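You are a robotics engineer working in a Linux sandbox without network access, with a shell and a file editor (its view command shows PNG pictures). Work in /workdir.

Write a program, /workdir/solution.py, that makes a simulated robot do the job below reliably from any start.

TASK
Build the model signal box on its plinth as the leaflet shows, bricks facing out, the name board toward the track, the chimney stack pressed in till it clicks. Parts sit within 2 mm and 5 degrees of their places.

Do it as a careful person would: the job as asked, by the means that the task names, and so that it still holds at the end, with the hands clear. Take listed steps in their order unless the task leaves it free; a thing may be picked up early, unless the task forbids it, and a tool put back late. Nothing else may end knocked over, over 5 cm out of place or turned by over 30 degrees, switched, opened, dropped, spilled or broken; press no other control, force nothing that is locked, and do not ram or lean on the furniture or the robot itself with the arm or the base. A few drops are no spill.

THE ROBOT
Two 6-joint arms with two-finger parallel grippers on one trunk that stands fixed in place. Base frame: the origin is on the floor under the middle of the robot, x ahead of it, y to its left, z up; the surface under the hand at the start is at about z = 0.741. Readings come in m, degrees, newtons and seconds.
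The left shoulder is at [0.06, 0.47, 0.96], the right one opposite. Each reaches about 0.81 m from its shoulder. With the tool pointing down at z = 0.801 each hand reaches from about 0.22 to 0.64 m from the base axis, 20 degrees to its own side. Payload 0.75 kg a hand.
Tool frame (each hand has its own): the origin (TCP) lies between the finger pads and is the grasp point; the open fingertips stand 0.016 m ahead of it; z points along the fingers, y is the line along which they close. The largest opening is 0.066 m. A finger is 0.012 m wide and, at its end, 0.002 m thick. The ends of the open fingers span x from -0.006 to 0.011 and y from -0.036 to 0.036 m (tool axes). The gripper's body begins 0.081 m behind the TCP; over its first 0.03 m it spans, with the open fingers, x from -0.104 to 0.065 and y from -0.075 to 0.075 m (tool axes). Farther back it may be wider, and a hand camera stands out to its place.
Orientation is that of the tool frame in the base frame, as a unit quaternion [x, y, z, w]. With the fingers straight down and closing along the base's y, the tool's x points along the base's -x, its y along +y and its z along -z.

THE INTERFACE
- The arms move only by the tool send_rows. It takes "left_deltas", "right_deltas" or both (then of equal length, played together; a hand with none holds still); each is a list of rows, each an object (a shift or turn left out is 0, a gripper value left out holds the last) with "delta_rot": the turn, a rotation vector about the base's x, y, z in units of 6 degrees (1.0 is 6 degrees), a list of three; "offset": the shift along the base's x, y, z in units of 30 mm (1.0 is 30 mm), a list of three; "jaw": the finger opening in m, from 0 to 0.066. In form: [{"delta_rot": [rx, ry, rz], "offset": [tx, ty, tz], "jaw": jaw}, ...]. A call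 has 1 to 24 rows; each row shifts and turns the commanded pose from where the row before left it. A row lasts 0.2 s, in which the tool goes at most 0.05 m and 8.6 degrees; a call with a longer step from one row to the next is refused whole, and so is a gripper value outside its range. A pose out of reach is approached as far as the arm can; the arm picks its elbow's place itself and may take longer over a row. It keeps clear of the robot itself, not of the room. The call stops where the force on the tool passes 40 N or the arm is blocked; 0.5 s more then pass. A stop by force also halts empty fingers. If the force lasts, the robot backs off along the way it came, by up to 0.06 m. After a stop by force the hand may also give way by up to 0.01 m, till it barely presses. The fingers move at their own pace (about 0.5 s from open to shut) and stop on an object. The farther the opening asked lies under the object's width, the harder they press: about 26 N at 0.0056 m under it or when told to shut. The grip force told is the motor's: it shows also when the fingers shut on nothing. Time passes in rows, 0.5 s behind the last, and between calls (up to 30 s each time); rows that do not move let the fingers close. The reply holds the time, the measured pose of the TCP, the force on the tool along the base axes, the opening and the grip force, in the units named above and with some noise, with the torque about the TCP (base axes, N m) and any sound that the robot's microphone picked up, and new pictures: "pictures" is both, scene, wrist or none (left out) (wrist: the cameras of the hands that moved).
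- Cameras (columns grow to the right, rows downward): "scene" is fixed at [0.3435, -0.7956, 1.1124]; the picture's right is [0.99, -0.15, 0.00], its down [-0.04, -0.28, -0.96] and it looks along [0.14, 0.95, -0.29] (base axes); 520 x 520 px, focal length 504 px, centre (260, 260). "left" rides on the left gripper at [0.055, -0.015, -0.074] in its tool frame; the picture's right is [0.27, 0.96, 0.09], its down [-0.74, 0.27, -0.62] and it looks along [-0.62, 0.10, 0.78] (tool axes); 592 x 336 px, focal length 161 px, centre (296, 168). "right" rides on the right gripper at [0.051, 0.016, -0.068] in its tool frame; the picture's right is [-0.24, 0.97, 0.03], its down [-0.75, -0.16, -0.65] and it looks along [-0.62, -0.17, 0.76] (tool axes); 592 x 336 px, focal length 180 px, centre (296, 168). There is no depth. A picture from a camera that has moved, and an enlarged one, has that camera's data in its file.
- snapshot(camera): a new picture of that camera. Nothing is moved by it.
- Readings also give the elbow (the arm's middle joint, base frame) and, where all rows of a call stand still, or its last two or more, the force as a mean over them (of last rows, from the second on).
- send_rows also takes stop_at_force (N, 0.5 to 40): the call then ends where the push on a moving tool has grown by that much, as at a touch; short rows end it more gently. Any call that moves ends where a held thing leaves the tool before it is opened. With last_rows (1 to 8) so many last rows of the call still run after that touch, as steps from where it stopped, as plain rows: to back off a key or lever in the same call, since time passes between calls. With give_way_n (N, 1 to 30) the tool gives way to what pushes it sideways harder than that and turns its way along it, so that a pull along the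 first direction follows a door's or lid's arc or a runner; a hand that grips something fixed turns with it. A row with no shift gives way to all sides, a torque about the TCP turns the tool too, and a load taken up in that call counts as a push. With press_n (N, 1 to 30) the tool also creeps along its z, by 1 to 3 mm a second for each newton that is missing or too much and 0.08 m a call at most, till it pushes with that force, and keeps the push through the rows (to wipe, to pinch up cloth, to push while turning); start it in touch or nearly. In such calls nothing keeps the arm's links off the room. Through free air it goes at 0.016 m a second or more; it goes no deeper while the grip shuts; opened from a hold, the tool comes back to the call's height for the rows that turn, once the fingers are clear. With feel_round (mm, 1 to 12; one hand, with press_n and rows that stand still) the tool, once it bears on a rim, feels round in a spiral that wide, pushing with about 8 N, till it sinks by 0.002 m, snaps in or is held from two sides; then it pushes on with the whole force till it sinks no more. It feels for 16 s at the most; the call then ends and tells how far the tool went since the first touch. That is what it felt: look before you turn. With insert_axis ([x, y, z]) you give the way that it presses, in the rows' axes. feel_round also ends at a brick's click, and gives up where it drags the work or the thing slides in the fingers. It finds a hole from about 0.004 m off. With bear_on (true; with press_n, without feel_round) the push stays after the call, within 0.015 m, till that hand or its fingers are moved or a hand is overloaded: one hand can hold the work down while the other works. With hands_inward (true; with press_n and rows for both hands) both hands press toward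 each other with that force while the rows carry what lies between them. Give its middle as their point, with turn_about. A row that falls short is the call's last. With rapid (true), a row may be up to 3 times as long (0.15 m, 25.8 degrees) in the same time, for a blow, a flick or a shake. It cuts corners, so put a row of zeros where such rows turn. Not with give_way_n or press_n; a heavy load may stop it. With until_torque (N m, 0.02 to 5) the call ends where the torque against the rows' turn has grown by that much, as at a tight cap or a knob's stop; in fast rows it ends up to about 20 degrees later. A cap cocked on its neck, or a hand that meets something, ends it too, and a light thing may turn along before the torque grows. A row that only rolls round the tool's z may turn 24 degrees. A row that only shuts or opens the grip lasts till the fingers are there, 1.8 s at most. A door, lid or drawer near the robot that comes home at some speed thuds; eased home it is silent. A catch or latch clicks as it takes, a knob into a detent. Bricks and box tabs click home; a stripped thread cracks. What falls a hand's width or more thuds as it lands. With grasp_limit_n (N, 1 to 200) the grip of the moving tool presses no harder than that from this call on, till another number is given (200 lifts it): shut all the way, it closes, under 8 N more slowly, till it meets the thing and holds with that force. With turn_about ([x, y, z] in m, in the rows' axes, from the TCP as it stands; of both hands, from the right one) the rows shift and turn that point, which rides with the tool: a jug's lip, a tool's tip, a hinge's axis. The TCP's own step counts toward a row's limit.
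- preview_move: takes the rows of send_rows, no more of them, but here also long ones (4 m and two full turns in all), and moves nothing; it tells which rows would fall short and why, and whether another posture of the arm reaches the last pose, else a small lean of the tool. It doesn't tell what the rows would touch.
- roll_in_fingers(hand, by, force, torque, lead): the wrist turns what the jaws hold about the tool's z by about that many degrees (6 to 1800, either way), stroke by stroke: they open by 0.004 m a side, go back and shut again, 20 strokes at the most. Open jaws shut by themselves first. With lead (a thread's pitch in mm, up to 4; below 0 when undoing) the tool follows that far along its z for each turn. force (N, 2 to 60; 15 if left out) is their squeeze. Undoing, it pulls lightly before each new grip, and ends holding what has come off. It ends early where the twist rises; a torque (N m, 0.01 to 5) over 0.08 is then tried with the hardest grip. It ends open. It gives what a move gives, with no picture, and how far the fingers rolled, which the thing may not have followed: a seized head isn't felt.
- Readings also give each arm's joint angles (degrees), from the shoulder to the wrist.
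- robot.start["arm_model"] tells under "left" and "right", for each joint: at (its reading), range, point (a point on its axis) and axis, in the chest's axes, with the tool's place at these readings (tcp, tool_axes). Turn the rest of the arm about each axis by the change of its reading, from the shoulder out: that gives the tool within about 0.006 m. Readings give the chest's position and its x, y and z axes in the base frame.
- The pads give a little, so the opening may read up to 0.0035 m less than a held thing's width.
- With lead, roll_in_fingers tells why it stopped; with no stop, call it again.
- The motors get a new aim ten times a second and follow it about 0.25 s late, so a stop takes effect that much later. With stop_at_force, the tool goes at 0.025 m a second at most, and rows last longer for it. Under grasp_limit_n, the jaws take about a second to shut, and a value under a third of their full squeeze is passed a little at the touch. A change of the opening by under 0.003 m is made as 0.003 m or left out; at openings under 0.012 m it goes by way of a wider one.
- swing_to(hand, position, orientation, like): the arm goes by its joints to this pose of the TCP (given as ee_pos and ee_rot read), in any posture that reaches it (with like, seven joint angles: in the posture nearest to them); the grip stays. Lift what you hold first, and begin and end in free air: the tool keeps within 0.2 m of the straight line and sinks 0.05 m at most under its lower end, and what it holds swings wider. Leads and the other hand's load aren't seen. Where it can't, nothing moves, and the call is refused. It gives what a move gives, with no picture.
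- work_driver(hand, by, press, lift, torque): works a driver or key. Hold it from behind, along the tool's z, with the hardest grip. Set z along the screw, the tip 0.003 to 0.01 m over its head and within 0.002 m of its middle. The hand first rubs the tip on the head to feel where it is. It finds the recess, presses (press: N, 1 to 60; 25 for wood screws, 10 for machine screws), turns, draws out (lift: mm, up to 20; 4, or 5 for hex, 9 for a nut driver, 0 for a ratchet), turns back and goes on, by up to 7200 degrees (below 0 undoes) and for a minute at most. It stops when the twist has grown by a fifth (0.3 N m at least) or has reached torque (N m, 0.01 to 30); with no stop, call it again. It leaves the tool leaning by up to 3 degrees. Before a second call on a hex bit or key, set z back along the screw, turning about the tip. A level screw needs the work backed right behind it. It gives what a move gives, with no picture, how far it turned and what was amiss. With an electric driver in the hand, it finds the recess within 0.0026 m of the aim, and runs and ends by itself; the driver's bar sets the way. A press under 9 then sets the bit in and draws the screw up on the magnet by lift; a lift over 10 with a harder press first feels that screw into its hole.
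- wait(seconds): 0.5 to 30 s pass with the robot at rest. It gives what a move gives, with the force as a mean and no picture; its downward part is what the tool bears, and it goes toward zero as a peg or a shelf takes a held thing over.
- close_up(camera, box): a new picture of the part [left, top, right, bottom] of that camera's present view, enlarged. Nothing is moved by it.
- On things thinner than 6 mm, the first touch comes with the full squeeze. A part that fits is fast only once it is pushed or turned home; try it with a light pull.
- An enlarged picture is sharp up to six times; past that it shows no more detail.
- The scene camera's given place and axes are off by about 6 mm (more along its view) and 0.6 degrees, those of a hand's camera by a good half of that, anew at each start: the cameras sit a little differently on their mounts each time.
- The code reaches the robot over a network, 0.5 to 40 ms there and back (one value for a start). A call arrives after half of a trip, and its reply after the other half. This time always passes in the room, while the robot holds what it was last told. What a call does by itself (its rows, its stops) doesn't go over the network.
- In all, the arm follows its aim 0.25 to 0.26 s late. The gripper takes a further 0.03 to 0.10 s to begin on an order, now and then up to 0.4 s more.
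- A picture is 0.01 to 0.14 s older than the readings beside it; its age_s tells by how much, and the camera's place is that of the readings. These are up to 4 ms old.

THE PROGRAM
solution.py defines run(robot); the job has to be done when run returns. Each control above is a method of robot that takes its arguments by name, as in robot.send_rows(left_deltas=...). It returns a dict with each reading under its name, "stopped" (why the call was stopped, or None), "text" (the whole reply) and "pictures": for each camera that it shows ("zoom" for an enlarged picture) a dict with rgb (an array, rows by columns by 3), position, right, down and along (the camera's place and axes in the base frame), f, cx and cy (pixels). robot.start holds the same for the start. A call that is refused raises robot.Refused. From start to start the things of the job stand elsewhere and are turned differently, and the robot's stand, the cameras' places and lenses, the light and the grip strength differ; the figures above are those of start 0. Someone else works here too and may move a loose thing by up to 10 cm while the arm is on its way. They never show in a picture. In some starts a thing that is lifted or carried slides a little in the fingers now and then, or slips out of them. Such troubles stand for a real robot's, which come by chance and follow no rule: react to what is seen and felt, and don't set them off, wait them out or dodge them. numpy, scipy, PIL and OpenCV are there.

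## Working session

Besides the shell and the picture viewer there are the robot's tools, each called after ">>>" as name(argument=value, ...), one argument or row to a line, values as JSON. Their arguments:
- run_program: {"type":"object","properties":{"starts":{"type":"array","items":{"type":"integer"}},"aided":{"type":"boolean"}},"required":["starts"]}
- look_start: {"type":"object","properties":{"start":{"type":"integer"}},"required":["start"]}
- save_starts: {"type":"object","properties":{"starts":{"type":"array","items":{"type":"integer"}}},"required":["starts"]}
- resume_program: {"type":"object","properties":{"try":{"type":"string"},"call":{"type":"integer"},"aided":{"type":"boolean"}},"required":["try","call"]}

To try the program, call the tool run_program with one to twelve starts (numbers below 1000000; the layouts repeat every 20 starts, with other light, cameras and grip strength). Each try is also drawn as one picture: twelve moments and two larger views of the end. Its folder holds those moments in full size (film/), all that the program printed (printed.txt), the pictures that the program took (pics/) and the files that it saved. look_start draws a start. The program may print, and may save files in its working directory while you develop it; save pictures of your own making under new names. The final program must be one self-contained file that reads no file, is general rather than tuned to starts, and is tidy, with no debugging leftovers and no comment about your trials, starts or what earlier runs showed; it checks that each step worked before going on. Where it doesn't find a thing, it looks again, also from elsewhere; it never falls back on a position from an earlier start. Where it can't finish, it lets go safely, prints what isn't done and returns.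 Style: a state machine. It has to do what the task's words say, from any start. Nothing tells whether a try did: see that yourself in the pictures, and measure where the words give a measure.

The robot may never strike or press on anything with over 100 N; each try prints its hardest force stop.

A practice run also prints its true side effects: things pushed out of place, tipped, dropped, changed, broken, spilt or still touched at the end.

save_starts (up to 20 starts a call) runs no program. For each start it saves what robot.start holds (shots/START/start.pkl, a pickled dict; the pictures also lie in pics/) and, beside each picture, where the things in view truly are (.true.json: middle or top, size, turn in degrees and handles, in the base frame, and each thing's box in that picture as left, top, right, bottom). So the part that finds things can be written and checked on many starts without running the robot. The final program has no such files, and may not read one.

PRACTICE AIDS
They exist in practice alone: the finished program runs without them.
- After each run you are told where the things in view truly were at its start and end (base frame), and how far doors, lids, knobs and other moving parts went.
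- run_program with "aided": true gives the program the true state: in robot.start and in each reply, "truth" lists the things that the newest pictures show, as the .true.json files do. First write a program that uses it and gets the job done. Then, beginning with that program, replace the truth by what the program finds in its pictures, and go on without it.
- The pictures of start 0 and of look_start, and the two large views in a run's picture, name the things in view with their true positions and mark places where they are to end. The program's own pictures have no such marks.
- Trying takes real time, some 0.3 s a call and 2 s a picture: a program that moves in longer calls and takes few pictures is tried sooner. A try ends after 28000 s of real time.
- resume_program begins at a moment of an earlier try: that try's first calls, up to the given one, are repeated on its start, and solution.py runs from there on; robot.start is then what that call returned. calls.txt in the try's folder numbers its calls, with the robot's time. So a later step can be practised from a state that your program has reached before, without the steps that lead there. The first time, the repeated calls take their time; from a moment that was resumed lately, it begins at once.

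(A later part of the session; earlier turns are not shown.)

```bash
cd /workdir && cat src/40_arm.py src/50_site.py
```

```text
# ---------------------------------------------------------------------------------------------
# The gripper, in the tool's axes, with the origin between the ends of the fingers
# ---------------------------------------------------------------------------------------------

WIDE_OPEN = 66.0


def finger_shape(side):
    def slab(outline, thickest):
        return Solid([(x, side * y, z) for x, z in outline
                      for y in (-0.102 * z, min(1.75 - 0.437 * z, thickest))], 'finger')

    ring = np.arange(16) * np.pi / 8
    return Shape([slab([(-4.95, 0), (4.95, 0), (15.55, -53), (-24.1, -53)], 25),
                  slab([(-24.1, -53), (15, -53), (15, -72), (-31, -72)], 24.5),
                  slab(zip(12.1 + 12.2 * np.cos(ring), -67.1 + 12.2 * np.sin(ring)), 24),
                  slab([(-23, -72), (17, -72), (17, -90), (-23, -90)], 27)], spacing=4)


FINGERS = {side: finger_shape(side) for side in (1, -1)}
CAMERA_OUTLINE = ((27, -100), (53, -82), (67, -96), (53, -110))
BRACKET_OUTLINE = ((-42, -155), (-42, -138), (-108, -110), (-126, -140), (-85, -160))
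HAND = Shape([box((-23, 22), 77, (-121, -90), 'finger'), box((-42, 18), 25, (-230, -112), 'finger'),
              Solid([(x, y, z) for x, z in CAMERA_OUTLINE for y in (-28, 28)], 'finger'),
              Solid([(x, y, z) for x, z in BRACKET_OUTLINE for y in (-22, 22)], 'finger')], spacing=9)
FINGER_POINTS = np.array([(x, y, z) for z in (0, -2, -5, -8, -12, -16, -21, -27, -34, -42, -53, -65, -78)
                          for x in np.linspace(-5 + 0.36 * z, 5 - (0.2 if z > -55 else 0.3) * z, 4)
                          for y in (-0.1 * z, min(1.75 - 0.44 * z, 26))])
HAND_POINTS = np.concatenate([HAND.points[:260], *HAND.lumps])


def finger_points(opening):
    """Points on both fingers; for an array of openings, one set for each."""
    one = FINGER_POINTS + np.multiply.outer(opening, Y / 2)[..., None, :]
    return np.concatenate([one, one * (1, -1, 1)], -2)


def fingers_at(tool, opening):
    return [Body(shape, tool @ shift(Y * side * opening / 2)) for side, shape in FINGERS.items()]


# ---------------------------------------------------------------------------------------------
# The arms
# ---------------------------------------------------------------------------------------------

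UPPER_ARM, FOREARM, WRIST_TO_TCP, CRANK = 305.85, 300.0, 199.7, np.radians(11.23)
TCP_TO_TIPS = shift((3.5, 0, 16))
TOOL_AXES = np.array([[0, 0, 1], [0, 1, 0], [-1, 0, 0.0]])
DOWN = pose(np.diag([-1.0, 1, -1]))
JOINT_LOW, JOINT_HIGH = np.radians([[-120, -60, 30, -110, 12, -170], [120, 66, 165, 110, 120, 170]])
SAG = np.radians([0, 0.17, 0.08, 0.8, 0.2, 0])             # of each joint, for a newton metre of load
PLAY = np.radians([0.15, 0.85, 0.3, 0.2, 0.15, 0.2])       # by how much friction holds a joint back
SMALLEST_STEP = np.radians([0.03, 0.04, 0.06, 0.08, 0.08, 0.15])


class Trouble(Exception):
    """A step did not come out as it should have."""


class Blocked(Trouble):
    """An arm was stopped on its way."""


def spin(axis, angles):
    """Rotation matrices about a coordinate axis."""
    R = np.zeros(np.shape(angles) + (3, 3))
    a, b = (axis + 1) % 3, (axis + 2) % 3
    R[..., axis, axis] = 1
    R[..., a, a] = R[..., b, b] = np.cos(angles)
    R[..., b, a], R[..., a, b] = np.sin(angles), -np.sin(angles)
    return R


def camera_pose(picture):
    axes = np.array([picture['right'], picture['down'], picture['along']]).T
    return pose(Rotation.from_matrix(axes).as_matrix(), np.array(picture['position']) * 1000)


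class Arm:
    """One arm. `errors` tells how its readings are off: for each joint an offset, a sag under the
    arm's weight and two terms that go round with it; last, a shift and turn of the fingers.
    `bias` is what pictures add to that for the place where the hand now is."""

    ERROR_SPREADS = np.array([[0.05] * 6, [0, 0.005, 0.005, 0.015, 0.015, 0], [0.004] * 6, [0.004] * 6,
                              [0.7, 0.5, 1.2, 0.004, 0.004, 0.004]])

    def __init__(self, robot, name):
        self.robot, self.name = robot, name
        self.side = 1 if name == 'left' else -1
        self.shoulder = np.array([60.0, 470 * self.side, 960])
        self.errors, self.bias = np.zeros_like(self.ERROR_SPREADS), STILL
        self._take(robot.start)
        self.command = self.forward(self.q - SAG * self.loads(self.q))
        picture = robot.start['pictures'][name]
        self.mount = inv(self.reading @ TCP_TO_TIPS) @ camera_pose(picture)
        self.f, self.size = picture['f'], np.array(picture['rgb'].shape[1::-1])
        self.gaze = unit((0, -0.28 * self.size[1], self.f))
        self.home = np.radians([-10 * self.side, -28, 95, 0, 80, 0])

    # Kinematics; all of it takes arrays of postures or poses as well.

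    def _links(self, q):
        waist = spin(2, q[..., 0])
        elbow = self.shoulder + (waist @ spin(1, q[..., 1] + CRANK))[..., 2] * UPPER_ARM
        forearm = waist @ spin(1, q[..., 1] + q[..., 2] - np.pi / 2) @ spin(0, q[..., 3])
        hand = forearm @ spin(1, q[..., 4]) @ spin(0, q[..., 5]) @ TOOL_AXES
        return waist, elbow, forearm, elbow + forearm[..., 0] * FOREARM, hand

    def forward(self, q):
        *_, wrist, hand = self._links(q)
        T = np.zeros(q.shape[:-1] + (4, 4))
        T[..., :3, :3], T[..., :3, 3], T[..., 3, 3] = hand, wrist + hand[..., 2] * WRIST_TO_TCP, 1
        return T

    def inverse(self, T):
        x, y, z = np.moveaxis(T[..., :3, 3] - T[..., :3, 2] * WRIST_TO_TCP - self.shoulder, -1, 0)
        far = np.clip(np.sqrt(x * x + y * y + z * z), 10, UPPER_ARM + FOREARM - 4)
        waist = np.arctan2(y, x)
        upper = np.arctan2(np.hypot(x, y), z) - np.arccos((UPPER_ARM ** 2 + far ** 2 - FOREARM ** 2) / (2 * UPPER_ARM * far))
        bend = np.arccos((far ** 2 - UPPER_ARM ** 2 - FOREARM ** 2) / (2 * UPPER_ARM * FOREARM))
        M = spin(1, np.pi / 2 - upper - bend) @ spin(2, -waist) @ T[..., :3, :3] @ TOOL_AXES.T
        return np.stack([waist, upper - CRANK, bend + CRANK, np.arctan2(M[..., 1, 0], -M[..., 2, 0]),
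                         np.arccos(np.clip(M[..., 0, 0], -1, 1)), np.arctan2(M[..., 0, 1], M[..., 0, 2])], -1)

    def loads(self, q):
        """Roughly the torques that the arm's weight puts on its joints, in newton metres."""
        waist, elbow, forearm, wrist, hand = self._links(q)
        weights = ((self.shoulder / 3 + elbow / 1.5, 7.8), (0.35 * elbow + 0.65 * wrist, 6.9),
                   (wrist + 95 * hand[..., 2], 7.4))
        hinges = ((self.shoulder, waist[..., 1], 0), (elbow, waist[..., 1], 1), (wrist, forearm[..., 0], 2),
                  (wrist, forearm[..., 1], 2))
        torques = np.zeros(q.shape)
        for joint, (point, axis, first) in enumerate(hinges, 1):
            lever = sum((centre - point) * newtons for centre, newtons in weights[first:]) / 1000
            torques[..., joint] = lever[..., 0] * axis[..., 1] - lever[..., 1] * axis[..., 0]
        return torques

    def _misreading(self, q):
        offset, sag, sine, cosine, _ = self.errors
        return offset + sag * self.loads(q) + sine * np.sin(q) + cosine * np.cos(q)

    def tool_at(self, q):
        return self.bias @ self.forward(q + self._misreading(q)) @ TCP_TO_TIPS @ untwist(self.errors[-1])

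    def camera_at(self, q):
        return self.tool_at(q) @ self.mount

    def posture(self, tool):
        """The joint readings at which the fingers truly are at this pose."""
        true = self.inverse(inv(self.bias) @ tool @ inv(TCP_TO_TIPS @ untwist(self.errors[-1])))
        return true - self._misreading(true - self._misreading(true))

    def leeway(self, tool):
        """By how many degrees the joints stay inside their working ranges at this pose."""
        q = self.posture(tool)
        return np.degrees(np.minimum(q - JOINT_LOW, JOINT_HIGH - q).min(-1))

    @property
    def tool(self):
        return self.tool_at(self.q)

    def beads(self, q):
        """The centres and radii of balls that cover the arm."""
        _, elbow, _, wrist, _ = self._links(q)
        links = np.r_[np.linspace(self.shoulder, elbow, 8), np.linspace(elbow, wrist, 8)]
        hand = apply(self.tool_at(q), np.r_[HAND_POINTS[::3], finger_points(self.opening)[::5]])
        return np.r_[links, hand], np.repeat([55, 12], [len(links), len(hand)])

    def clearance(self, other, postures):
        """How near the arm comes to the other one in these postures."""
        theirs, their_radii = other.beads(other.q)
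        return min((cdist(own, theirs) - radii[:, None] - their_radii).min() for own, radii in map(self.beads, postures))

    def sight_pose(self, target, orientation, distance):
        """The pose with that orientation from which the camera sees the target clear of the fingers."""
        tool = orientation.copy()
        tool[..., :3, 3] = target - tool[..., :3, :3] @ apply(self.mount, distance * self.gaze)
        return tool

    # Motion

    def _take(self, reply):
        self.reply = reply
        self.reading = pose(Rotation.from_quat(reply[self.name + '_ee_rot']).as_matrix(),
                            np.array(reply[self.name + '_ee_pos']) * 1000)
        self.q = self.inverse(self.reading)
        self.opening = reply[self.name + '_grip_width'] * 1000
        self.lift = reply[self.name + '_ft_force'][2]

    def _send(self, rows, **options):
        self._take(self.robot.send_rows(**{self.name + '_deltas': rows}, **options))
        if self.reply['stopped']:
            self.command = self.reading
            raise Blocked(f"the {self.name} arm stopped: {self.reply['stopped']}")

    @property
    def aim(self):
        """The posture that the motors are told to take."""
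        return self.inverse(self.command)

    def drive(self, postures):
        """Gives the motors these postures as their aims, one for each row."""
        for first in range(0, len(postures), 24):
            rows = []
            for T in self.forward(np.array(postures[first:first + 24])):
                rows.append({'offset': ((T[:3, 3] - self.command[:3, 3]) / 30).tolist(),
                             'delta_rot': (np.degrees(rotvec(T[:3, :3] @ self.command[:3, :3].T)) / 6).tolist()})
                self.command = T
            self._send(rows)

    def ramp(self, start, end, pace=30.0):
        """Postures from one to another, with the tool going about `pace` from each to the next."""
        fine = self.forward(np.linspace(start, end, 21))
        rows = max(max(apart(a, b) / pace, angle(a, b) / (pace / 4)) for a, b in zip(fine, fine[1:])) * 20
        return list(np.linspace(start, end, int(rows) + 2)[1:])

    def follow(self, tools, pace=30.0, rest=1, learn=0.0):
        """Moves through these poses and rests at the last. The aims lead the joints by their sag and
        friction; in free air, a share of the error that is left is learnt for the next move."""
        q, aims = self.q, [self.aim]
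        for goal in map(self.posture, tools):
            lead = PLAY * np.clip((goal - q) / SMALLEST_STEP, -1, 1)
            first, last = (posture + lead - SAG * self.loads(posture) for posture in (q, goal))
            aims += self.ramp(aims[-1], first) + self.ramp(first, last, pace)
            q = goal
        self.drive(aims[1:] + aims[-1:] * rest)
        self.command = self.forward(aims[-1] - learn * np.clip(q - self.q, -0.03, 0.03))

    def bear_down(self, hardest):
        """Pushes straight down on what the fingers touch, harder in steps up to that many newtons, and
        eases off again. Each joint's aim gets ahead by as much as it gives way. Tells if it heard a click."""
        start, levers = self.aim, (self.tool[2, 3] - self.tool_at(self.q + 1e-3 * np.eye(6))[:, 2, 3])
        clicked = False
        for newtons in range(4, hardest + 1, 4):
            self.drive([start + SAG * levers * min(n, newtons) for n in range(newtons - 3, newtons + 3)])
            trace('press', newtons, self.tool[:3, 3], np.array(self.reply[self.name + '_ft_force']), [l for l in self.reply['text'].splitlines() if 'click' in l])
            if clicked := 'click' in self.reply['text']:
                break
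        self.drive(self.ramp(self.aim, start, 3))
        return clicked

    def grip(self, opening, force=200):
        self._send([{'jaw': float(np.clip(opening, 0, WIDE_OPEN)) / 1000}], grasp_limit_n=force)


# ---------------------------------------------------------------------------------------------
# What is known of the work place
# ---------------------------------------------------------------------------------------------

class Relief:
    """A map of how high things stand, with a margin round each."""

    CELL, HALF = 1.0, 800

    def __init__(self, site, bodies):
        self.back = inv(site.T)
        x, y = np.meshgrid(*[np.arange(-self.HALF, self.HALF, dtype=np.float32)] * 2, sparse=True)
        low, high = site.board.shape.low, site.board.shape.high
        behind = np.clip((y - high[1] - 55) * 1.7, 0, 300)
        beside = np.clip((abs(x) - high[0] - 70) * 1.5, 0, 70)
        self.heights = np.maximum(behind, beside).astype(np.float32) + np.float32(low[2])
        for body in bodies:
            for corners in body.shape.lumps:
                self._stamp(apply(self.back @ body.T, corners))
        self._widened = {}

    def _stamp(self, corners):
        low = np.clip(np.floor(corners.min(0)[:2]).astype(int), -self.HALF, self.HALF - 1)
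        high = np.clip(np.ceil(corners.max(0)[:2]).astype(int), -self.HALF, self.HALF - 1) + 1
        x, y = np.meshgrid(np.arange(low[0], high[0]), np.arange(low[1], high[1]))
        planes = ConvexHull(corners).equations
        level = -(x[..., None] * planes[:, 0] + y[..., None] * planes[:, 1] + planes[:, 3] - 0.4)
        roofs = planes[:, 2] > -1e-3
        top = (level[..., roofs] / np.maximum(planes[roofs, 2], 1e-3)).min(-1)
        bottom = (level[..., ~roofs] / planes[~roofs, 2]).max(-1)
        cells = y + self.HALF, x + self.HALF
        self.heights[cells] = np.maximum(self.heights[cells], np.where(top > bottom, top, -np.inf))

    def headroom(self, points, margin):
        """How far each point is above the highest thing within the margin round it."""
        if margin not in self._widened:
            disc = cv2.getStructuringElement(cv2.MORPH_ELLIPSE, (2 * margin + 1,) * 2)
            self._widened[margin] = cv2.dilate(self.heights, disc)
        local = apply(self.back, points)
        cells = np.clip(local[..., :2].round().astype(int) + self.HALF, 0, 2 * self.HALF - 1)
        return local[..., 2] - self._widened[margin][cells[..., 1], cells[..., 0]]


class Site:
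    """The board's pose, the kit's scale, the plinth, and the parts that have been found."""

    def __init__(self):
        self.parts = {}
        self.built = []
        self.place(shift((400, 0, 750)) @ turn(Z, -90), 0.96)

    def place(self, T, scale):
        self.T, self.scale = T, scale
        self.shapes = {name: full_size(name).scaled(scale) for name in (*GROUNDS, *PARTS)}
        self.table, self.board, self.plinth = (Body(self.shapes[name], T) for name in ('table', 'board', 'plinth'))

    @property
    def building(self):
        return [self.plinth, *(self.parts[name] for name in self.built)]

    @property
    def storeys(self):
        """The seated parts that have seats for others."""
        return [name for name in self.built if any(part.parent == name for part in PARTS.values())]

    def stack(self, name):
        """A seated part and all that it carries."""
        return [self.parts[name], *(body for child in self.built if PARTS[child].parent == name
                                    for body in self.stack(child))]

    @property
    def ground_floor(self):
        """The corners of a box round the piers, the lower ones first."""
        corners = [(BOX_X + x, BOX_Y + y, z) for z in (0, 66) for x in (-60, 60) for y in (-32, 32)]
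        return apply(self.plinth.T, np.multiply(corners, self.scale))

    def seat(self, name):
        """Where a part belongs, going by where the part that holds it is."""
        part = PARTS[name]
        parent = self.parts[part.parent].T if part.parent in self.built else (
            self.seat(part.parent) if part.parent in PARTS else self.plinth.T)
        return parent @ pose(part.seat[:3, :3], part.seat[:3, 3] * self.scale)

    def bodies(self, but=None):
        return [self.board, self.plinth, *(body for name, body in self.parts.items() if name != but)]

    def relief(self, but=None):
        return Relief(self, self.bodies(but))


class Cameras:
    """Takes enlarged pictures, and finds from the plinth exactly where they were taken."""

    def __init__(self, robot, site, arms):
        self.robot, self.site, self.arms = robot, site, arms
        self.lenses = {name: (p['f'], np.array([p['cx'], p['cy']]), np.array(p['rgb'].shape[1::-1]))
                       for name, p in robot.start['pictures'].items()}
        self.scene_pose = camera_pose(robot.start['pictures']['scene'])

    def pose_of(self, name):
        return self.scene_pose if name == 'scene' else self.arms[name].camera_at(self.arms[name].q)

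    def window(self, name, centre, zoom, T=None):
        """A view of the part of the camera's picture round that pixel."""
        size = self.lenses[name][2]
        half = size / 2 / np.clip(zoom, 1, 6)
        centre = np.clip(centre, half, size - half)
        box_ = np.r_[centre - half, centre + half].round().astype(int).tolist()
        picture = self.robot.close_up(camera=name, box=box_)['pictures']['zoom']
        T = self.pose_of(name) if T is None else T
        blockers = []
        for arm in self.arms.values():
            if arm.name == name:
                blockers += fingers_at(T @ inv(arm.mount), arm.opening)
            else:
                blockers += [Body(HAND, arm.tool), *fingers_at(arm.tool, arm.opening)]
        centre = np.array([picture['cx'], picture['cy']]) - 0.5
        view = View(name, np.asarray(picture['rgb']), picture['f'], centre, T, blockers)
        self.prepare(view)
        return view

    def prepare(self, view):
        view.mask([])
        view.balance([self.site.table, self.site.board, self.site.plinth])

    def whole(self, name):
        return self.window(name, self.lenses[name][1], 1)

    def close_on(self, name, points, T=None):
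        """A view that just holds these points."""
        f, centre, size = self.lenses[name]
        q = apply(inv(self.pose_of(name) if T is None else T), points)
        pixels = np.clip(q[:, :2] / np.maximum(q[:, 2:], 1) * f + centre, 0, size)
        low, high = pixels.min(0), pixels.max(0)
        return self.window(name, (low + high) / 2, (size / (high - low + 10)).min(), T)

    def home_in(self, view, reach, twist_reach, depths=(0,)):
        """Roughly corrects a view whose picture of the plinth may be that far off and turned."""
        site = self.site
        middle, step = site.plinth.middle, max(reach / 20, 3)
        ray = unit(middle - view.eye)
        starts = [shift(ray * depth) @ about(middle, turn(ray, degrees))
                  for degrees in range(-twist_reach, twist_reach + 1, 2) for depth in depths]
        found = scan([view], [site.board, site.plinth], starts, grid(facing(middle, ray), reach, step), 1.5 * step)
        view.move(inv(found[0][1]))
        self.prepare(view)

    def register(self, views, spread, reaches=(4, 3, 2)):
        """Corrects views taken from one place by the edges of the plinth and the board."""
        bodies = [self.site.plinth, self.site.board]
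        fit = best_fit(nudges(self.site.T, 8), views, bodies, [], [Freedom(bodies, views[0].T, np.repeat(spread, 3))],
                       reaches)
        for view in views:
            view.move(inv(fit.motion))
        return fit


class Calibration:
    """Estimates the plinth's pose, the kit's scale and the arms' errors from sightings of the plinth."""

    UNMODELLED = np.diag(np.r_[[0.3] * 3, [0.002] * 3] ** 2)

    def __init__(self, site, arms):
        self.site, self.arms = site, list(arms)
        self.start, self.start_scale = site.T, site.scale
        self.spreads = np.concatenate([[20, 20, 10, 0.03, 0.04], *[Arm.ERROR_SPREADS.ravel()] * len(self.arms)])
        self.x = np.zeros(len(self.spreads))
        self.sightings = {arm: [] for arm in self.arms}

    def add(self, arm, camera, information):
        seen = inv(self.site.T) @ camera
        seen[:3, 3] /= self.site.scale
        whiten = inv(np.linalg.cholesky(4 * inv(information) + self.UNMODELLED))
        self.sightings[arm].append((arm.q, seen, whiten))
        for _ in range(2):
            misfit = self._misfit(self.x)
            slopes = np.array([self._misfit(self.x + d) - misfit for d in np.eye(len(self.x)) * 1e-3]).T * 1e3
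            weights = np.ones(len(misfit))
            for _ in range(6):
                normal = slopes.T * weights @ slopes + np.eye(len(self.x))
                change = -np.linalg.solve(normal, slopes.T @ (weights * misfit) + self.x)
                left = np.square(misfit + slopes @ change).reshape(-1, 6).mean(1)
                weights = np.repeat(1 / (1 + left / 4), 6)
            self.x += change
        self.site.place(*self._unpack(self.x))

    def _unpack(self, x):
        values = x * self.spreads
        for arm, errors in zip(self.arms, values[5:].reshape(len(self.arms), -1, 6)):
            arm.errors = errors
        return self.start @ pose(rot(Z * values[3]), values[:3]), self.start_scale + values[4]

    def _misfit(self, x):
        T, scale = self._unpack(x)
        misfits = []
        for arm, sightings in self.sightings.items():
            if sightings:
                q, seen, whiten = (np.array(c) for c in zip(*sightings))
                seen[:, :3, 3] *= scale
                off = inv(arm.camera_at(q)) @ T @ seen
                misfits += list(np.einsum('nij,nj->ni', whiten, np.c_[off[:, :3, 3], rotvec(off[:, :3, :3])]))
        return np.concatenate(misfits)
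```

```bash
cd /workdir && cat src/60_plan.py src/70_rig.py
```

```text
# ---------------------------------------------------------------------------------------------
# Planning how to move a part
# ---------------------------------------------------------------------------------------------

@functools.cache
def resting_turns(name):
    """The orientations in which a part rests on a level top, the upright one first."""
    shape = full_size(name)
    planes, centre = ConvexHull(shape.corners).equations, shape.points.mean(0)
    turns = [STILL]
    for side in PARTS[name].rests:
        near = planes[planes[:, :3] @ unit(side) > 0.85]
        under = near[np.argmax((near[:, :3] @ centre + near[:, 3]) / (near[:, :3] @ unit(side)))]
        turns.append(pose(Rotation.align_vectors(-Z, under[:3] + 1e-6 * Y)[0].as_matrix()))
    return turns


def entry_pose(part, scale, corner, height=0.0, tilting=1):
    """A part's pose, in its seat's axes, with one corner of its foot dipped to that height above
    the seat's rim, a little inside the seat's own corner."""
    sides, slopes = np.array([*corner, 0]), np.radians(part.tilt) * corner * tilting
    tilt = rot([-slopes[1], slopes[0], 0])
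    tilt = rot(Z * (np.radians(part.skew * corner[0] * corner[1]) - np.arctan2(tilt[1, 0], tilt[0, 0]))) @ tilt
    offset = Z * (part.depth * scale + height) + X * part.slant * max(height - 4, 0) - sides * (*part.inset, 0)
    return shift(offset) @ about(sides * (*part.foot, 0) * scale, tilt)


@dataclasses.dataclass
class Plan:
    """One carry of a part: to its seat or else to a stopover, from where that can be done."""

    cost: float
    arm: Arm
    width: float
    pick: np.ndarray     # the tool's pose as it takes the part
    opening: float       # of the fingers as they come down round the part
    stopover: np.ndarray = None


@dataclasses.dataclass
class Way:
    """How a part goes into its seat."""

    fold: np.ndarray     # which of its like turns it takes there
    corner: tuple        # the corner that goes in first
    shortfall: float     # how far above its seat it is let go


class Planner:
    """Finds the arm and the grasp with which a part can be both picked up and put down."""

    GAPS = ((12, 0.0), (7, 0.4), (4, 1.5))   # room beside each open finger, and what it costs
    CANTS = (0, 6, -6, 12, -12, 18, -18, 26, -26)
    RELEASE = 5.0                            # by how much the fingers open to let go

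    def __init__(self, site, arms, name):
        self.site, self.arms, self.name, self.part = site, list(arms), name, PARTS[name]
        self.shape = site.shapes[name]
        self.relief = site.relief(but=name)
        self.grasps, self.widths, self.costs = (np.array(c) for c in zip(*self._grasps()))

    def seatings(self):
        """For each arm, what it costs to seat the part with each grasp."""
        return {arm: self.costs + np.min([costs for costs, *_ in self._seating(arm, self.grasps, self.widths)], 0)
                for arm in self.arms}

    def _grasps(self):
        scale = self.site.scale
        for kind, (axis, width, places) in enumerate(self.part.grips):
            inner = finger_points(width * scale + 2.4)
            for (rank, place), bite, sign, degrees in itertools.product(
                    enumerate(places), (6, 4, 2), (1, -1), np.arange(0, 360, 7.5)):
                along = rot(axis * np.radians(degrees)) @ (X if axis[2] else -Z)
                grasp = pose(np.array([np.cross(sign * axis, along), sign * axis, along]).T,
                             np.multiply(place, scale) + bite * along)
                tips = np.abs(grasp[:3, 3] - self.shape.middle) - (self.shape.high - self.shape.low) / 2
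                if tips[axis == 0].max() < -1.5 and self.shape.distance(apply(grasp, inner)).min() > 0:
                    yield grasp, width * scale, 0.1 * rank + 0.15 * (6 - bite) + 1.5 * (kind and self.part.folds == 1)

    @staticmethod
    def strain(arm, tools, slack=0):
        """What it costs the arm to work at these poses; infinite where it can't."""
        lean = np.degrees(np.arccos(np.clip(-tools[..., 2, 2], -1, 1)))
        cost = np.full(lean.shape, np.inf)
        near = lean < 78 + 6 * slack
        leeway = np.minimum(arm.leeway(tools[near]), arm.leeway(shift(Z * 50) @ tools[near]) + 4) + 6 * slack
        cost[near] = np.where(leeway > 0, (lean[near] / 40) ** 2 + 3 * np.exp(-leeway.clip(0) / 10), np.inf)
        return cost

    def crowding(self, tools, openings, slack=0):
        """What it costs to come down to these poses; infinite where the gripper would hit something."""
        hand, fingers = apply(tools, HAND_POINTS), apply(tools, finger_points(openings))
        cost = np.zeros(len(tools))
        for points, margin, height, price in ((hand, 8 - 4 * slack, 6 - 3 * slack, np.inf), (hand, 16, 20, 1),
                                              (fingers, 1 - slack, -2 * slack, np.inf), (fingers, 3, 0, 1.5),
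                                              (fingers, 8, 0, 0.5)):
            cost[self.relief.headroom(points, margin).min(-1) < height] += price
        return cost

    def touch(self, point):
        """The best arm and pose for putting the shut fingers on a point."""
        tools = shift(point) @ OUTLOOKS
        crowding = self.crowding(tools, np.zeros(len(tools))) + 2 * np.abs(tools[:, 2, 0])
        costs = np.array([self.strain(arm, tools) + crowding for arm in self.arms])
        arm, k = np.unravel_index(costs.argmin(), costs.shape)
        return self.arms[arm], tools[k]

    def _canted(self, T, k, cant, openings):
        """The grasps with the tool leaning sideways, raised clear of the ground, and whether both
        fingers then still meet the part."""
        tools = T @ self.grasps[k] @ turn(X, cant)
        if not cant:
            return tools, np.ones(len(k), bool)
        tips = apply(tools, finger_points(openings)[:, np.tile(FINGER_POINTS[:, 2] == 0, 2)])
        tools[:, 2, 3] += np.clip(0.3 - self.relief.headroom(tips, 1).min(1), 0, 12)
        meets = np.ones(len(k), bool)
        for side in (1, -1):
            pads = [(x, -side * inward, -2.5) for x in (-4, 0, 4) for inward in (1, 3, 6)]
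            pads = apply(inv(T) @ tools, pads + np.multiply.outer(self.widths[k], side * Y / 2)[:, None])
            meets &= (self.shape.distance(pads.reshape(-1, 3)).reshape(-1, 9) < 0).any(1)
        return tools, meets

    def picking(self, arm, T, before, cants=(0,)):
        """Adds to the costs of the grasps that of taking or leaving the part at a pose. Also gives,
        for each grasp, the tool's pose there and the opening of the fingers."""
        level = T @ self.grasps
        costs, tools, openings = np.full(len(level), np.inf), level.copy(), np.zeros(len(level))
        usable = np.flatnonzero(np.isfinite(before) & (np.abs(level[:, 2, 1]) < 0.6))
        for cant in cants:
            base = (before[usable] + self.strain(arm, level[usable] @ turn(X, cant))
                    + 3 * np.abs(level[usable, 2, 1]) + abs(cant) / 5)
            k, base = usable[base < costs[usable]], base[base < costs[usable]]
            for gap, price in self.GAPS if len(k) else ():
                opening = np.minimum(self.widths[k] + 2 * gap, WIDE_OPEN)
                canted, meets = self._canted(T, k, cant, opening)
                total = base + price + self.crowding(canted, opening)
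                wins = meets & (total < costs[k])
                costs[k[wins]], tools[k[wins]], openings[k[wins]] = total[wins], canted[wins], opening[wins]
        return costs, tools, openings

    def _seating(self, arm, grasps, widths, slack=0):
        """For each fold and first corner, the costs and shortfalls of going in with these grasps."""
        seat, part = self.site.seat(self.name), self.part
        shortfalls = np.linspace(0, part.early, 4)
        for fold in (turn(Z, 360 * k / part.folds) for k in range(part.folds)):
            home = seat @ fold @ grasps
            strain = self.strain(arm, home, slack)
            k = np.flatnonzero(np.isfinite(strain))
            ends = np.zeros((len(shortfalls), len(grasps)))
            for end, short in zip(ends, shortfalls):
                end[k] = self.crowding(shift(Z * short) @ home[k], widths[k] + self.RELEASE, slack) + short / part.early
            for corner in part.corners:
                tools = seat @ entry_pose(part, self.site.scale, corner) @ fold @ grasps[k]
                costs = strain / 2 + ends.min(0)
                costs[k] += (self.strain(arm, tools, slack) + self.crowding(tools, widths[k], slack)) / 2
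                yield costs, fold, corner, shortfalls[ends.argmin(0)]

    def ways(self, arm, grasp, width):
        """The ways in which the part can be seated from the grasp that it is in, the best first."""
        for slack in (0, 1):
            found = sorted(self._seating(arm, grasp[None], np.array([width]), slack), key=lambda way: way[0][0])
            if np.isfinite(found[0][0][0]):
                return [Way(fold, corner, shortfalls[0]) for costs, fold, corner, shortfalls in found
                        if costs[0] < found[0][0][0] + 1 and fold is found[0][1]]
        return []

    def direct(self, T, cants=(0,)):
        plans = []
        for arm, seating in self.seatings.items():
            costs, tools, openings = self.picking(arm, T, seating, cants)
            i = costs.argmin()
            if np.isfinite(costs[i]):
                plans.append(Plan(costs[i], arm, self.widths[i], tools[i], openings[i]))
        return min(plans, key=lambda plan: plan.cost, default=None)

    def _free_poses(self):
        """Poses in which the part could be left on the bare board."""
        board, poses = self.site.board.shape, []
        spots = [apply(self.site.T, (x, y, 0)) for x in np.arange(board.low[0] + 30, board.high[0] - 20, 40)
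                 for y in np.arange(board.low[1] + 22, board.high[1] - 15, 32)]
        for rest, yaw in itertools.product(resting_turns(self.name), range(0, 360, 30)):
            T = turn(Z, yaw) @ rest @ shift(-self.shape.middle)
            T = shift(-Z * apply(T, self.shape.corners)[:, 2].min()) @ T
            shadow = apply(T, np.r_[self.shape.corners, self.shape.points[:40]]) * (1, 1, 0)
            for spot in spots:
                if self.relief.headroom(spot + shadow, 16).min() > -1 and self.relief.headroom(spot + shadow, 1).max() < 1:
                    poses.append(shift(spot) @ T)
        return np.array(poses)

    def relay(self, T):
        """The best carry to a place from which the part can be seated with another grasp."""
        poses = self._free_poses()
        picks = {arm: self.picking(arm, T, self.costs, self.CANTS) for arm in self.arms}

        def hope(arm, costs):
            k = np.flatnonzero(np.isfinite(costs))
            k = k[np.argsort(costs[k])]
            k = k[np.unique(self.grasps[k, :3, :3].round(3) + 0.0, axis=0, return_index=True)[1]]
            tools = poses[:, None] @ self.grasps[k]
            strain = np.where(np.abs(tools[..., 2, 1]) < 0.6, self.strain(arm, tools), np.inf)
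            return (strain + costs[k]).min(1, initial=np.inf)

        hopes = (np.min([hope(arm, picks[arm][0]) for arm in self.arms], 0)
                 + np.min([hope(arm, self.seatings[arm]) for arm in self.arms], 0))
        best = None
        for k in np.argsort(hopes)[:300]:
            if hopes[k] >= (best.cost - 0.3 if best else np.inf):
                break
            if onward := self.direct(poses[k]):
                for arm, (before, tools, openings) in picks.items():
                    costs = self.picking(arm, poses[k], before)[0] + onward.cost
                    i = costs.argmin()
                    if costs[i] < (best.cost if best else np.inf):
                        best = Plan(costs[i], arm, self.widths[i], tools[i], openings[i], poses[k])
        return best

    def plan(self, T):
        direct = self.direct(T)
        if direct and direct.cost < 6:
            return direct
        relay = self.relay(T)
        return relay if relay and (not direct or relay.cost + 3 < direct.cost) else direct


# ---------------------------------------------------------------------------------------------
# Moving about and looking
# ---------------------------------------------------------------------------------------------

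OUTLOOKS = np.array([turn(X, sideways) @ turn(Y, forward) @ turn(Z, roll) @ DOWN for roll in range(0, 360, 20)
                     for sideways in range(-45, 46, 15) for forward in range(-75, 46, 15)])


@dataclasses.dataclass
class Load:
    """A part in the fingers."""

    arm: Arm
    name: str
    shape: Shape
    width: float
    grip: np.ndarray    # its pose in the tool's axes

    @property
    def body(self):
        return Body(self.shape, self.arm.tool @ self.grip)

    @property
    def held(self):
        return self.arm.opening > min(self.width / 2, 5)

    def tool_for(self, T):
        return T @ inv(self.grip)


class Rig:
    """Both arms and the cameras."""

    LOOSE_HEIGHT = 62    # no loose part stands higher than this
    NEAREST = 110        # the hands stay this far ahead of the robot's middle

    def __init__(self, robot, site):
        self.site = site
        self.arms = {name: Arm(robot, name) for name in ('left', 'right')}
        self.cameras = Cameras(robot, site, self.arms)
        self.calibration = None
        self.load = None
        self.watcher = None

    def bulk(self, arm):
        """Points on the gripper and on what it holds, in the tool's axes."""
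        points = [HAND_POINTS, finger_points(arm.opening)]
        if self.load and self.load.arm is arm:
            points.append(apply(self.load.grip, np.r_[self.load.shape.corners, self.load.shape.points[:60]]))
        return np.concatenate(points)

    def other(self, arm):
        return self.arms['left' if arm.name == 'right' else 'right']

    def travel(self, arm, tool):
        """Goes from one pose in free air to another, with the other arm out of the way."""
        if self.watcher:
            self.park(self.watcher)
            self.watcher = None
        self.park(self.other(arm))
        self._cross(arm, tool)

    def park(self, arm):
        if np.abs(arm.q - arm.home).max() > 0.15:
            self._cross(arm, arm.tool_at(arm.home))

    def _cross(self, arm, end):
        """Goes up, across and down."""
        arm.bias = STILL
        start, points, relief = arm.tool, self.bulk(arm), self.site.relief()
        near = apart(start, end) < 80 and angle(start, end) < 25
        lows = [apply(T, points)[:, 2].min() - self.site.T[2, 3] for T in (start, end)]
        for height in np.arange(min(lows) if near else self.LOOSE_HEIGHT + 30, 400, 20):
            up, down = (between(T, shift(Z * max(height - low, 0)) @ T, int(max(height - low, 0) / 40) + 1)
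                        for T, low in zip((start, end), lows))
            swept = apply(arm.tool_at(np.linspace(arm.posture(up[-1]), arm.posture(down[-1]), 40)), points)
            if near and relief.headroom(swept, 8).min() > 10:
                break
            if relief.headroom(swept, 25).min() > 25 and swept[..., 2].min() > self.site.T[2, 3] + self.LOOSE_HEIGHT + 20:
                break
        arm.follow([*up, up[-1], down[-1], *down[::-1], end])

    def room_at(self, arm, tool, relief):
        return arm.leeway(tool) > 1 and relief.headroom(apply(tool, self.bulk(arm)), 16).min() > 20

    def _vantages(self, arms, target, direction, distance):
        """Arms and poses from which the target can be seen from about that direction, the best first."""
        relief, options = self.site.relief(), []
        for arm, farther in itertools.product(arms, (0, 50, 110)):
            tools = arm.sight_pose(target, OUTLOOKS, distance + farther)
            tools = tools[arm.leeway(tools) > 4]
            off = np.arccos(np.clip(unit((tools @ arm.mount)[:, :3, 3] - target) @ unit(direction), -1, 1))
            costs = off + 0.08 * np.linalg.norm(arm.posture(tools) - arm.q, axis=1) + farther / 500
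            options += zip(costs, itertools.repeat(arm), tools)
        for _, arm, tool in sorted(options, key=lambda option: option[0]):
            bulk = apply(tool, self.bulk(arm))
            if bulk[:, 2].min() > self.site.T[2, 3] + self.LOOSE_HEIGHT + 20 and bulk[:, 0].min() > self.NEAREST \
                    and self.room_at(arm, tool, relief):
                yield arm, tool

    def look_at(self, points, direction, distance):
        """A view of these points from one of the hands."""
        for arm, tool in self._vantages(self.arms.values(), points.mean(0), direction, distance):
            self.travel(arm, tool)
            return self.cameras.close_on(arm.name, points)
        raise Trouble('no hand can get a look there')

    def post_watcher(self, worker, points):
        """Has the idle hand look at the points that the other is about to come down to, from across the
        scene camera's line of sight."""
        across = unit(np.cross(Z, self.cameras.scene_pose[:3, 3] - points[0]))
        direction = unit(-across * np.sign(across[0]) - self.site.T[:3, 1]) + 0.5 * Z
        hand = [Body(HAND, shift(-Z * lower) @ worker.tool) for lower in (15, 40)]
        for arm, tool in self._vantages([self.other(worker)], points.mean(0), direction, 260):
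            if max(body.hides(points, (tool @ arm.mount)[:3, 3]).mean() for body in hand) < 0.3 \
                    and arm.clearance(worker, np.linspace(arm.q, arm.posture(tool), 10)) > 55:
                self.watcher = arm
                trace('watcher', np.degrees(arm.posture(tool)), apply(inv(self.site.T), (tool @ arm.mount)[:3, 3]))
                return self._cross(arm, tool)

    # Calibration

    def calibrate(self):
        for arm in sorted(self.arms.values(), key=lambda arm: -arm.tool[2, 3]):
            self.park(arm)
        self._spot_plinth()
        self.calibration = Calibration(self.site, self.arms.values())
        for arm in self.arms.values():
            self.travel(arm, shift(self.site.T[:3, 3] + (0, 230 * arm.side, 170)) @ DOWN)
            self._fit_fingers(arm)
            for orientation, distance in self._stations(arm, 12):
                self.travel(arm, arm.sight_pose(self.site.plinth.middle, orientation, distance))
                self.sight_plinth(arm)
            if len(self.calibration.sightings[arm]) < 6:
                raise Trouble(f'the {arm.name} camera does not find the plinth')
            self.park(arm)
        self._register_scene()

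    def _spot_plinth(self):
        site = self.site
        view = self.cameras.whole('scene')
        for reach, step, yaws, heights in ((240, 12, range(-30, 31, 4), (0,)), (24, 4, range(-4, 5), (-16, 0, 16))):
            found = scan([view], [site.board, site.plinth], grid(site.T, 0, 1, yaws, heights), grid(site.T, reach, step), step)
            site.place(found[0][1] @ site.T, site.scale)
            self.cameras.prepare(view)
        bodies = [site.board, site.plinth]
        T = Fit([view], bodies, [], [Freedom(bodies, site.T, (20, 20, 20, 1, 1, 3))], (6, 4, 3, 2)).motion @ site.T
        site.place(shift(T[:3, 3]) @ turn(Z, np.degrees(np.arctan2(T[1, 0], T[0, 0]))), site.scale)

    def _fit_fingers(self, arm):
        """Finds how the hand's camera truly sits against the fingers."""
        view = self.cameras.window(arm.name, arm.size * (0.5, 0.37), 3)
        fingers, view.blockers = view.blockers, []
        view.mask([])
        rough = scan([view], fingers, [STILL], grid(view.T, 12, 1.5, lifts=np.arange(-10.5, 11, 1.5)), 1.5)[0][1]
        fingers = [finger.moved(rough) for finger in fingers]
        fit = Fit([view], fingers, [], [Freedom(fingers, view.T, np.repeat((3, 0.3), 3))], (8, 6, 4, 3, 2, 2))
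        show('fingers', [view], [finger.moved(fit.motion) for finger in fingers])
        arm.mount = inv(fit.motion @ rough @ arm.tool) @ view.T
        trace('fingers', fit.share)

    def _stations(self, arm, count):
        """Orientations and distances, all different, from which the arm can look at the plinth."""
        dice, relief, stations = np.random.default_rng(0), self.site.relief(), []
        while len(stations) < count:
            heading, lean, roll, distance = dice.uniform((0, 0, 0, 190), (360, 55, 360, 300))
            orientation = turn(Z, heading) @ turn(X, lean) @ turn(Z, roll) @ DOWN
            tool = arm.sight_pose(self.site.plinth.middle, orientation, distance)
            if arm.leeway(tool) > 10 and relief.headroom(apply(tool, self.bulk(arm)), 25).min() > 60 \
                    and tool[2, 3] > self.site.T[2, 3] + self.LOOSE_HEIGHT + 60:
                stations.append((arm.posture(tool)[5], orientation, distance))
        return [station[1:] for station in sorted(stations, key=lambda station: station[0])]

    def sight_plinth(self, arm):
        site, cameras = self.site, self.cameras
        known = len(self.calibration.sightings[arm])
        wide = cameras.whole(arm.name)
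        if known < 4:
            cameras.home_in(wide, *((30, 4) if known else (60, 8, (-20, 0, 20))))
        cameras.register([wide], (10, 2))
        close = cameras.close_on(arm.name, apply(site.T, site.plinth.shape.corners), wide.T)
        fit = cameras.register([wide, close], (10, 2), (5, 4, 3, 2))
        trace('sight', fit.share, tw(inv(arm.camera_at(arm.q)) @ wide.T))
        if fit.share > 0.72:
            self.calibration.add(arm, wide.T, fit.information)

    def _register_scene(self):
        site, cameras = self.site, self.cameras
        wide = cameras.whole('scene')
        cameras.home_in(wide, 40, 2, (-25, 0, 25))
        cameras.register([wide], (20, 2), (6, 4, 3, 2))
        close = cameras.close_on('scene', apply(site.T, site.plinth.shape.corners), wide.T)
        fit = cameras.register([wide, close], (20, 2))
        trace('scene', fit.share, tw(inv(cameras.scene_pose) @ wide.T))
        cameras.scene_pose = wide.T
```

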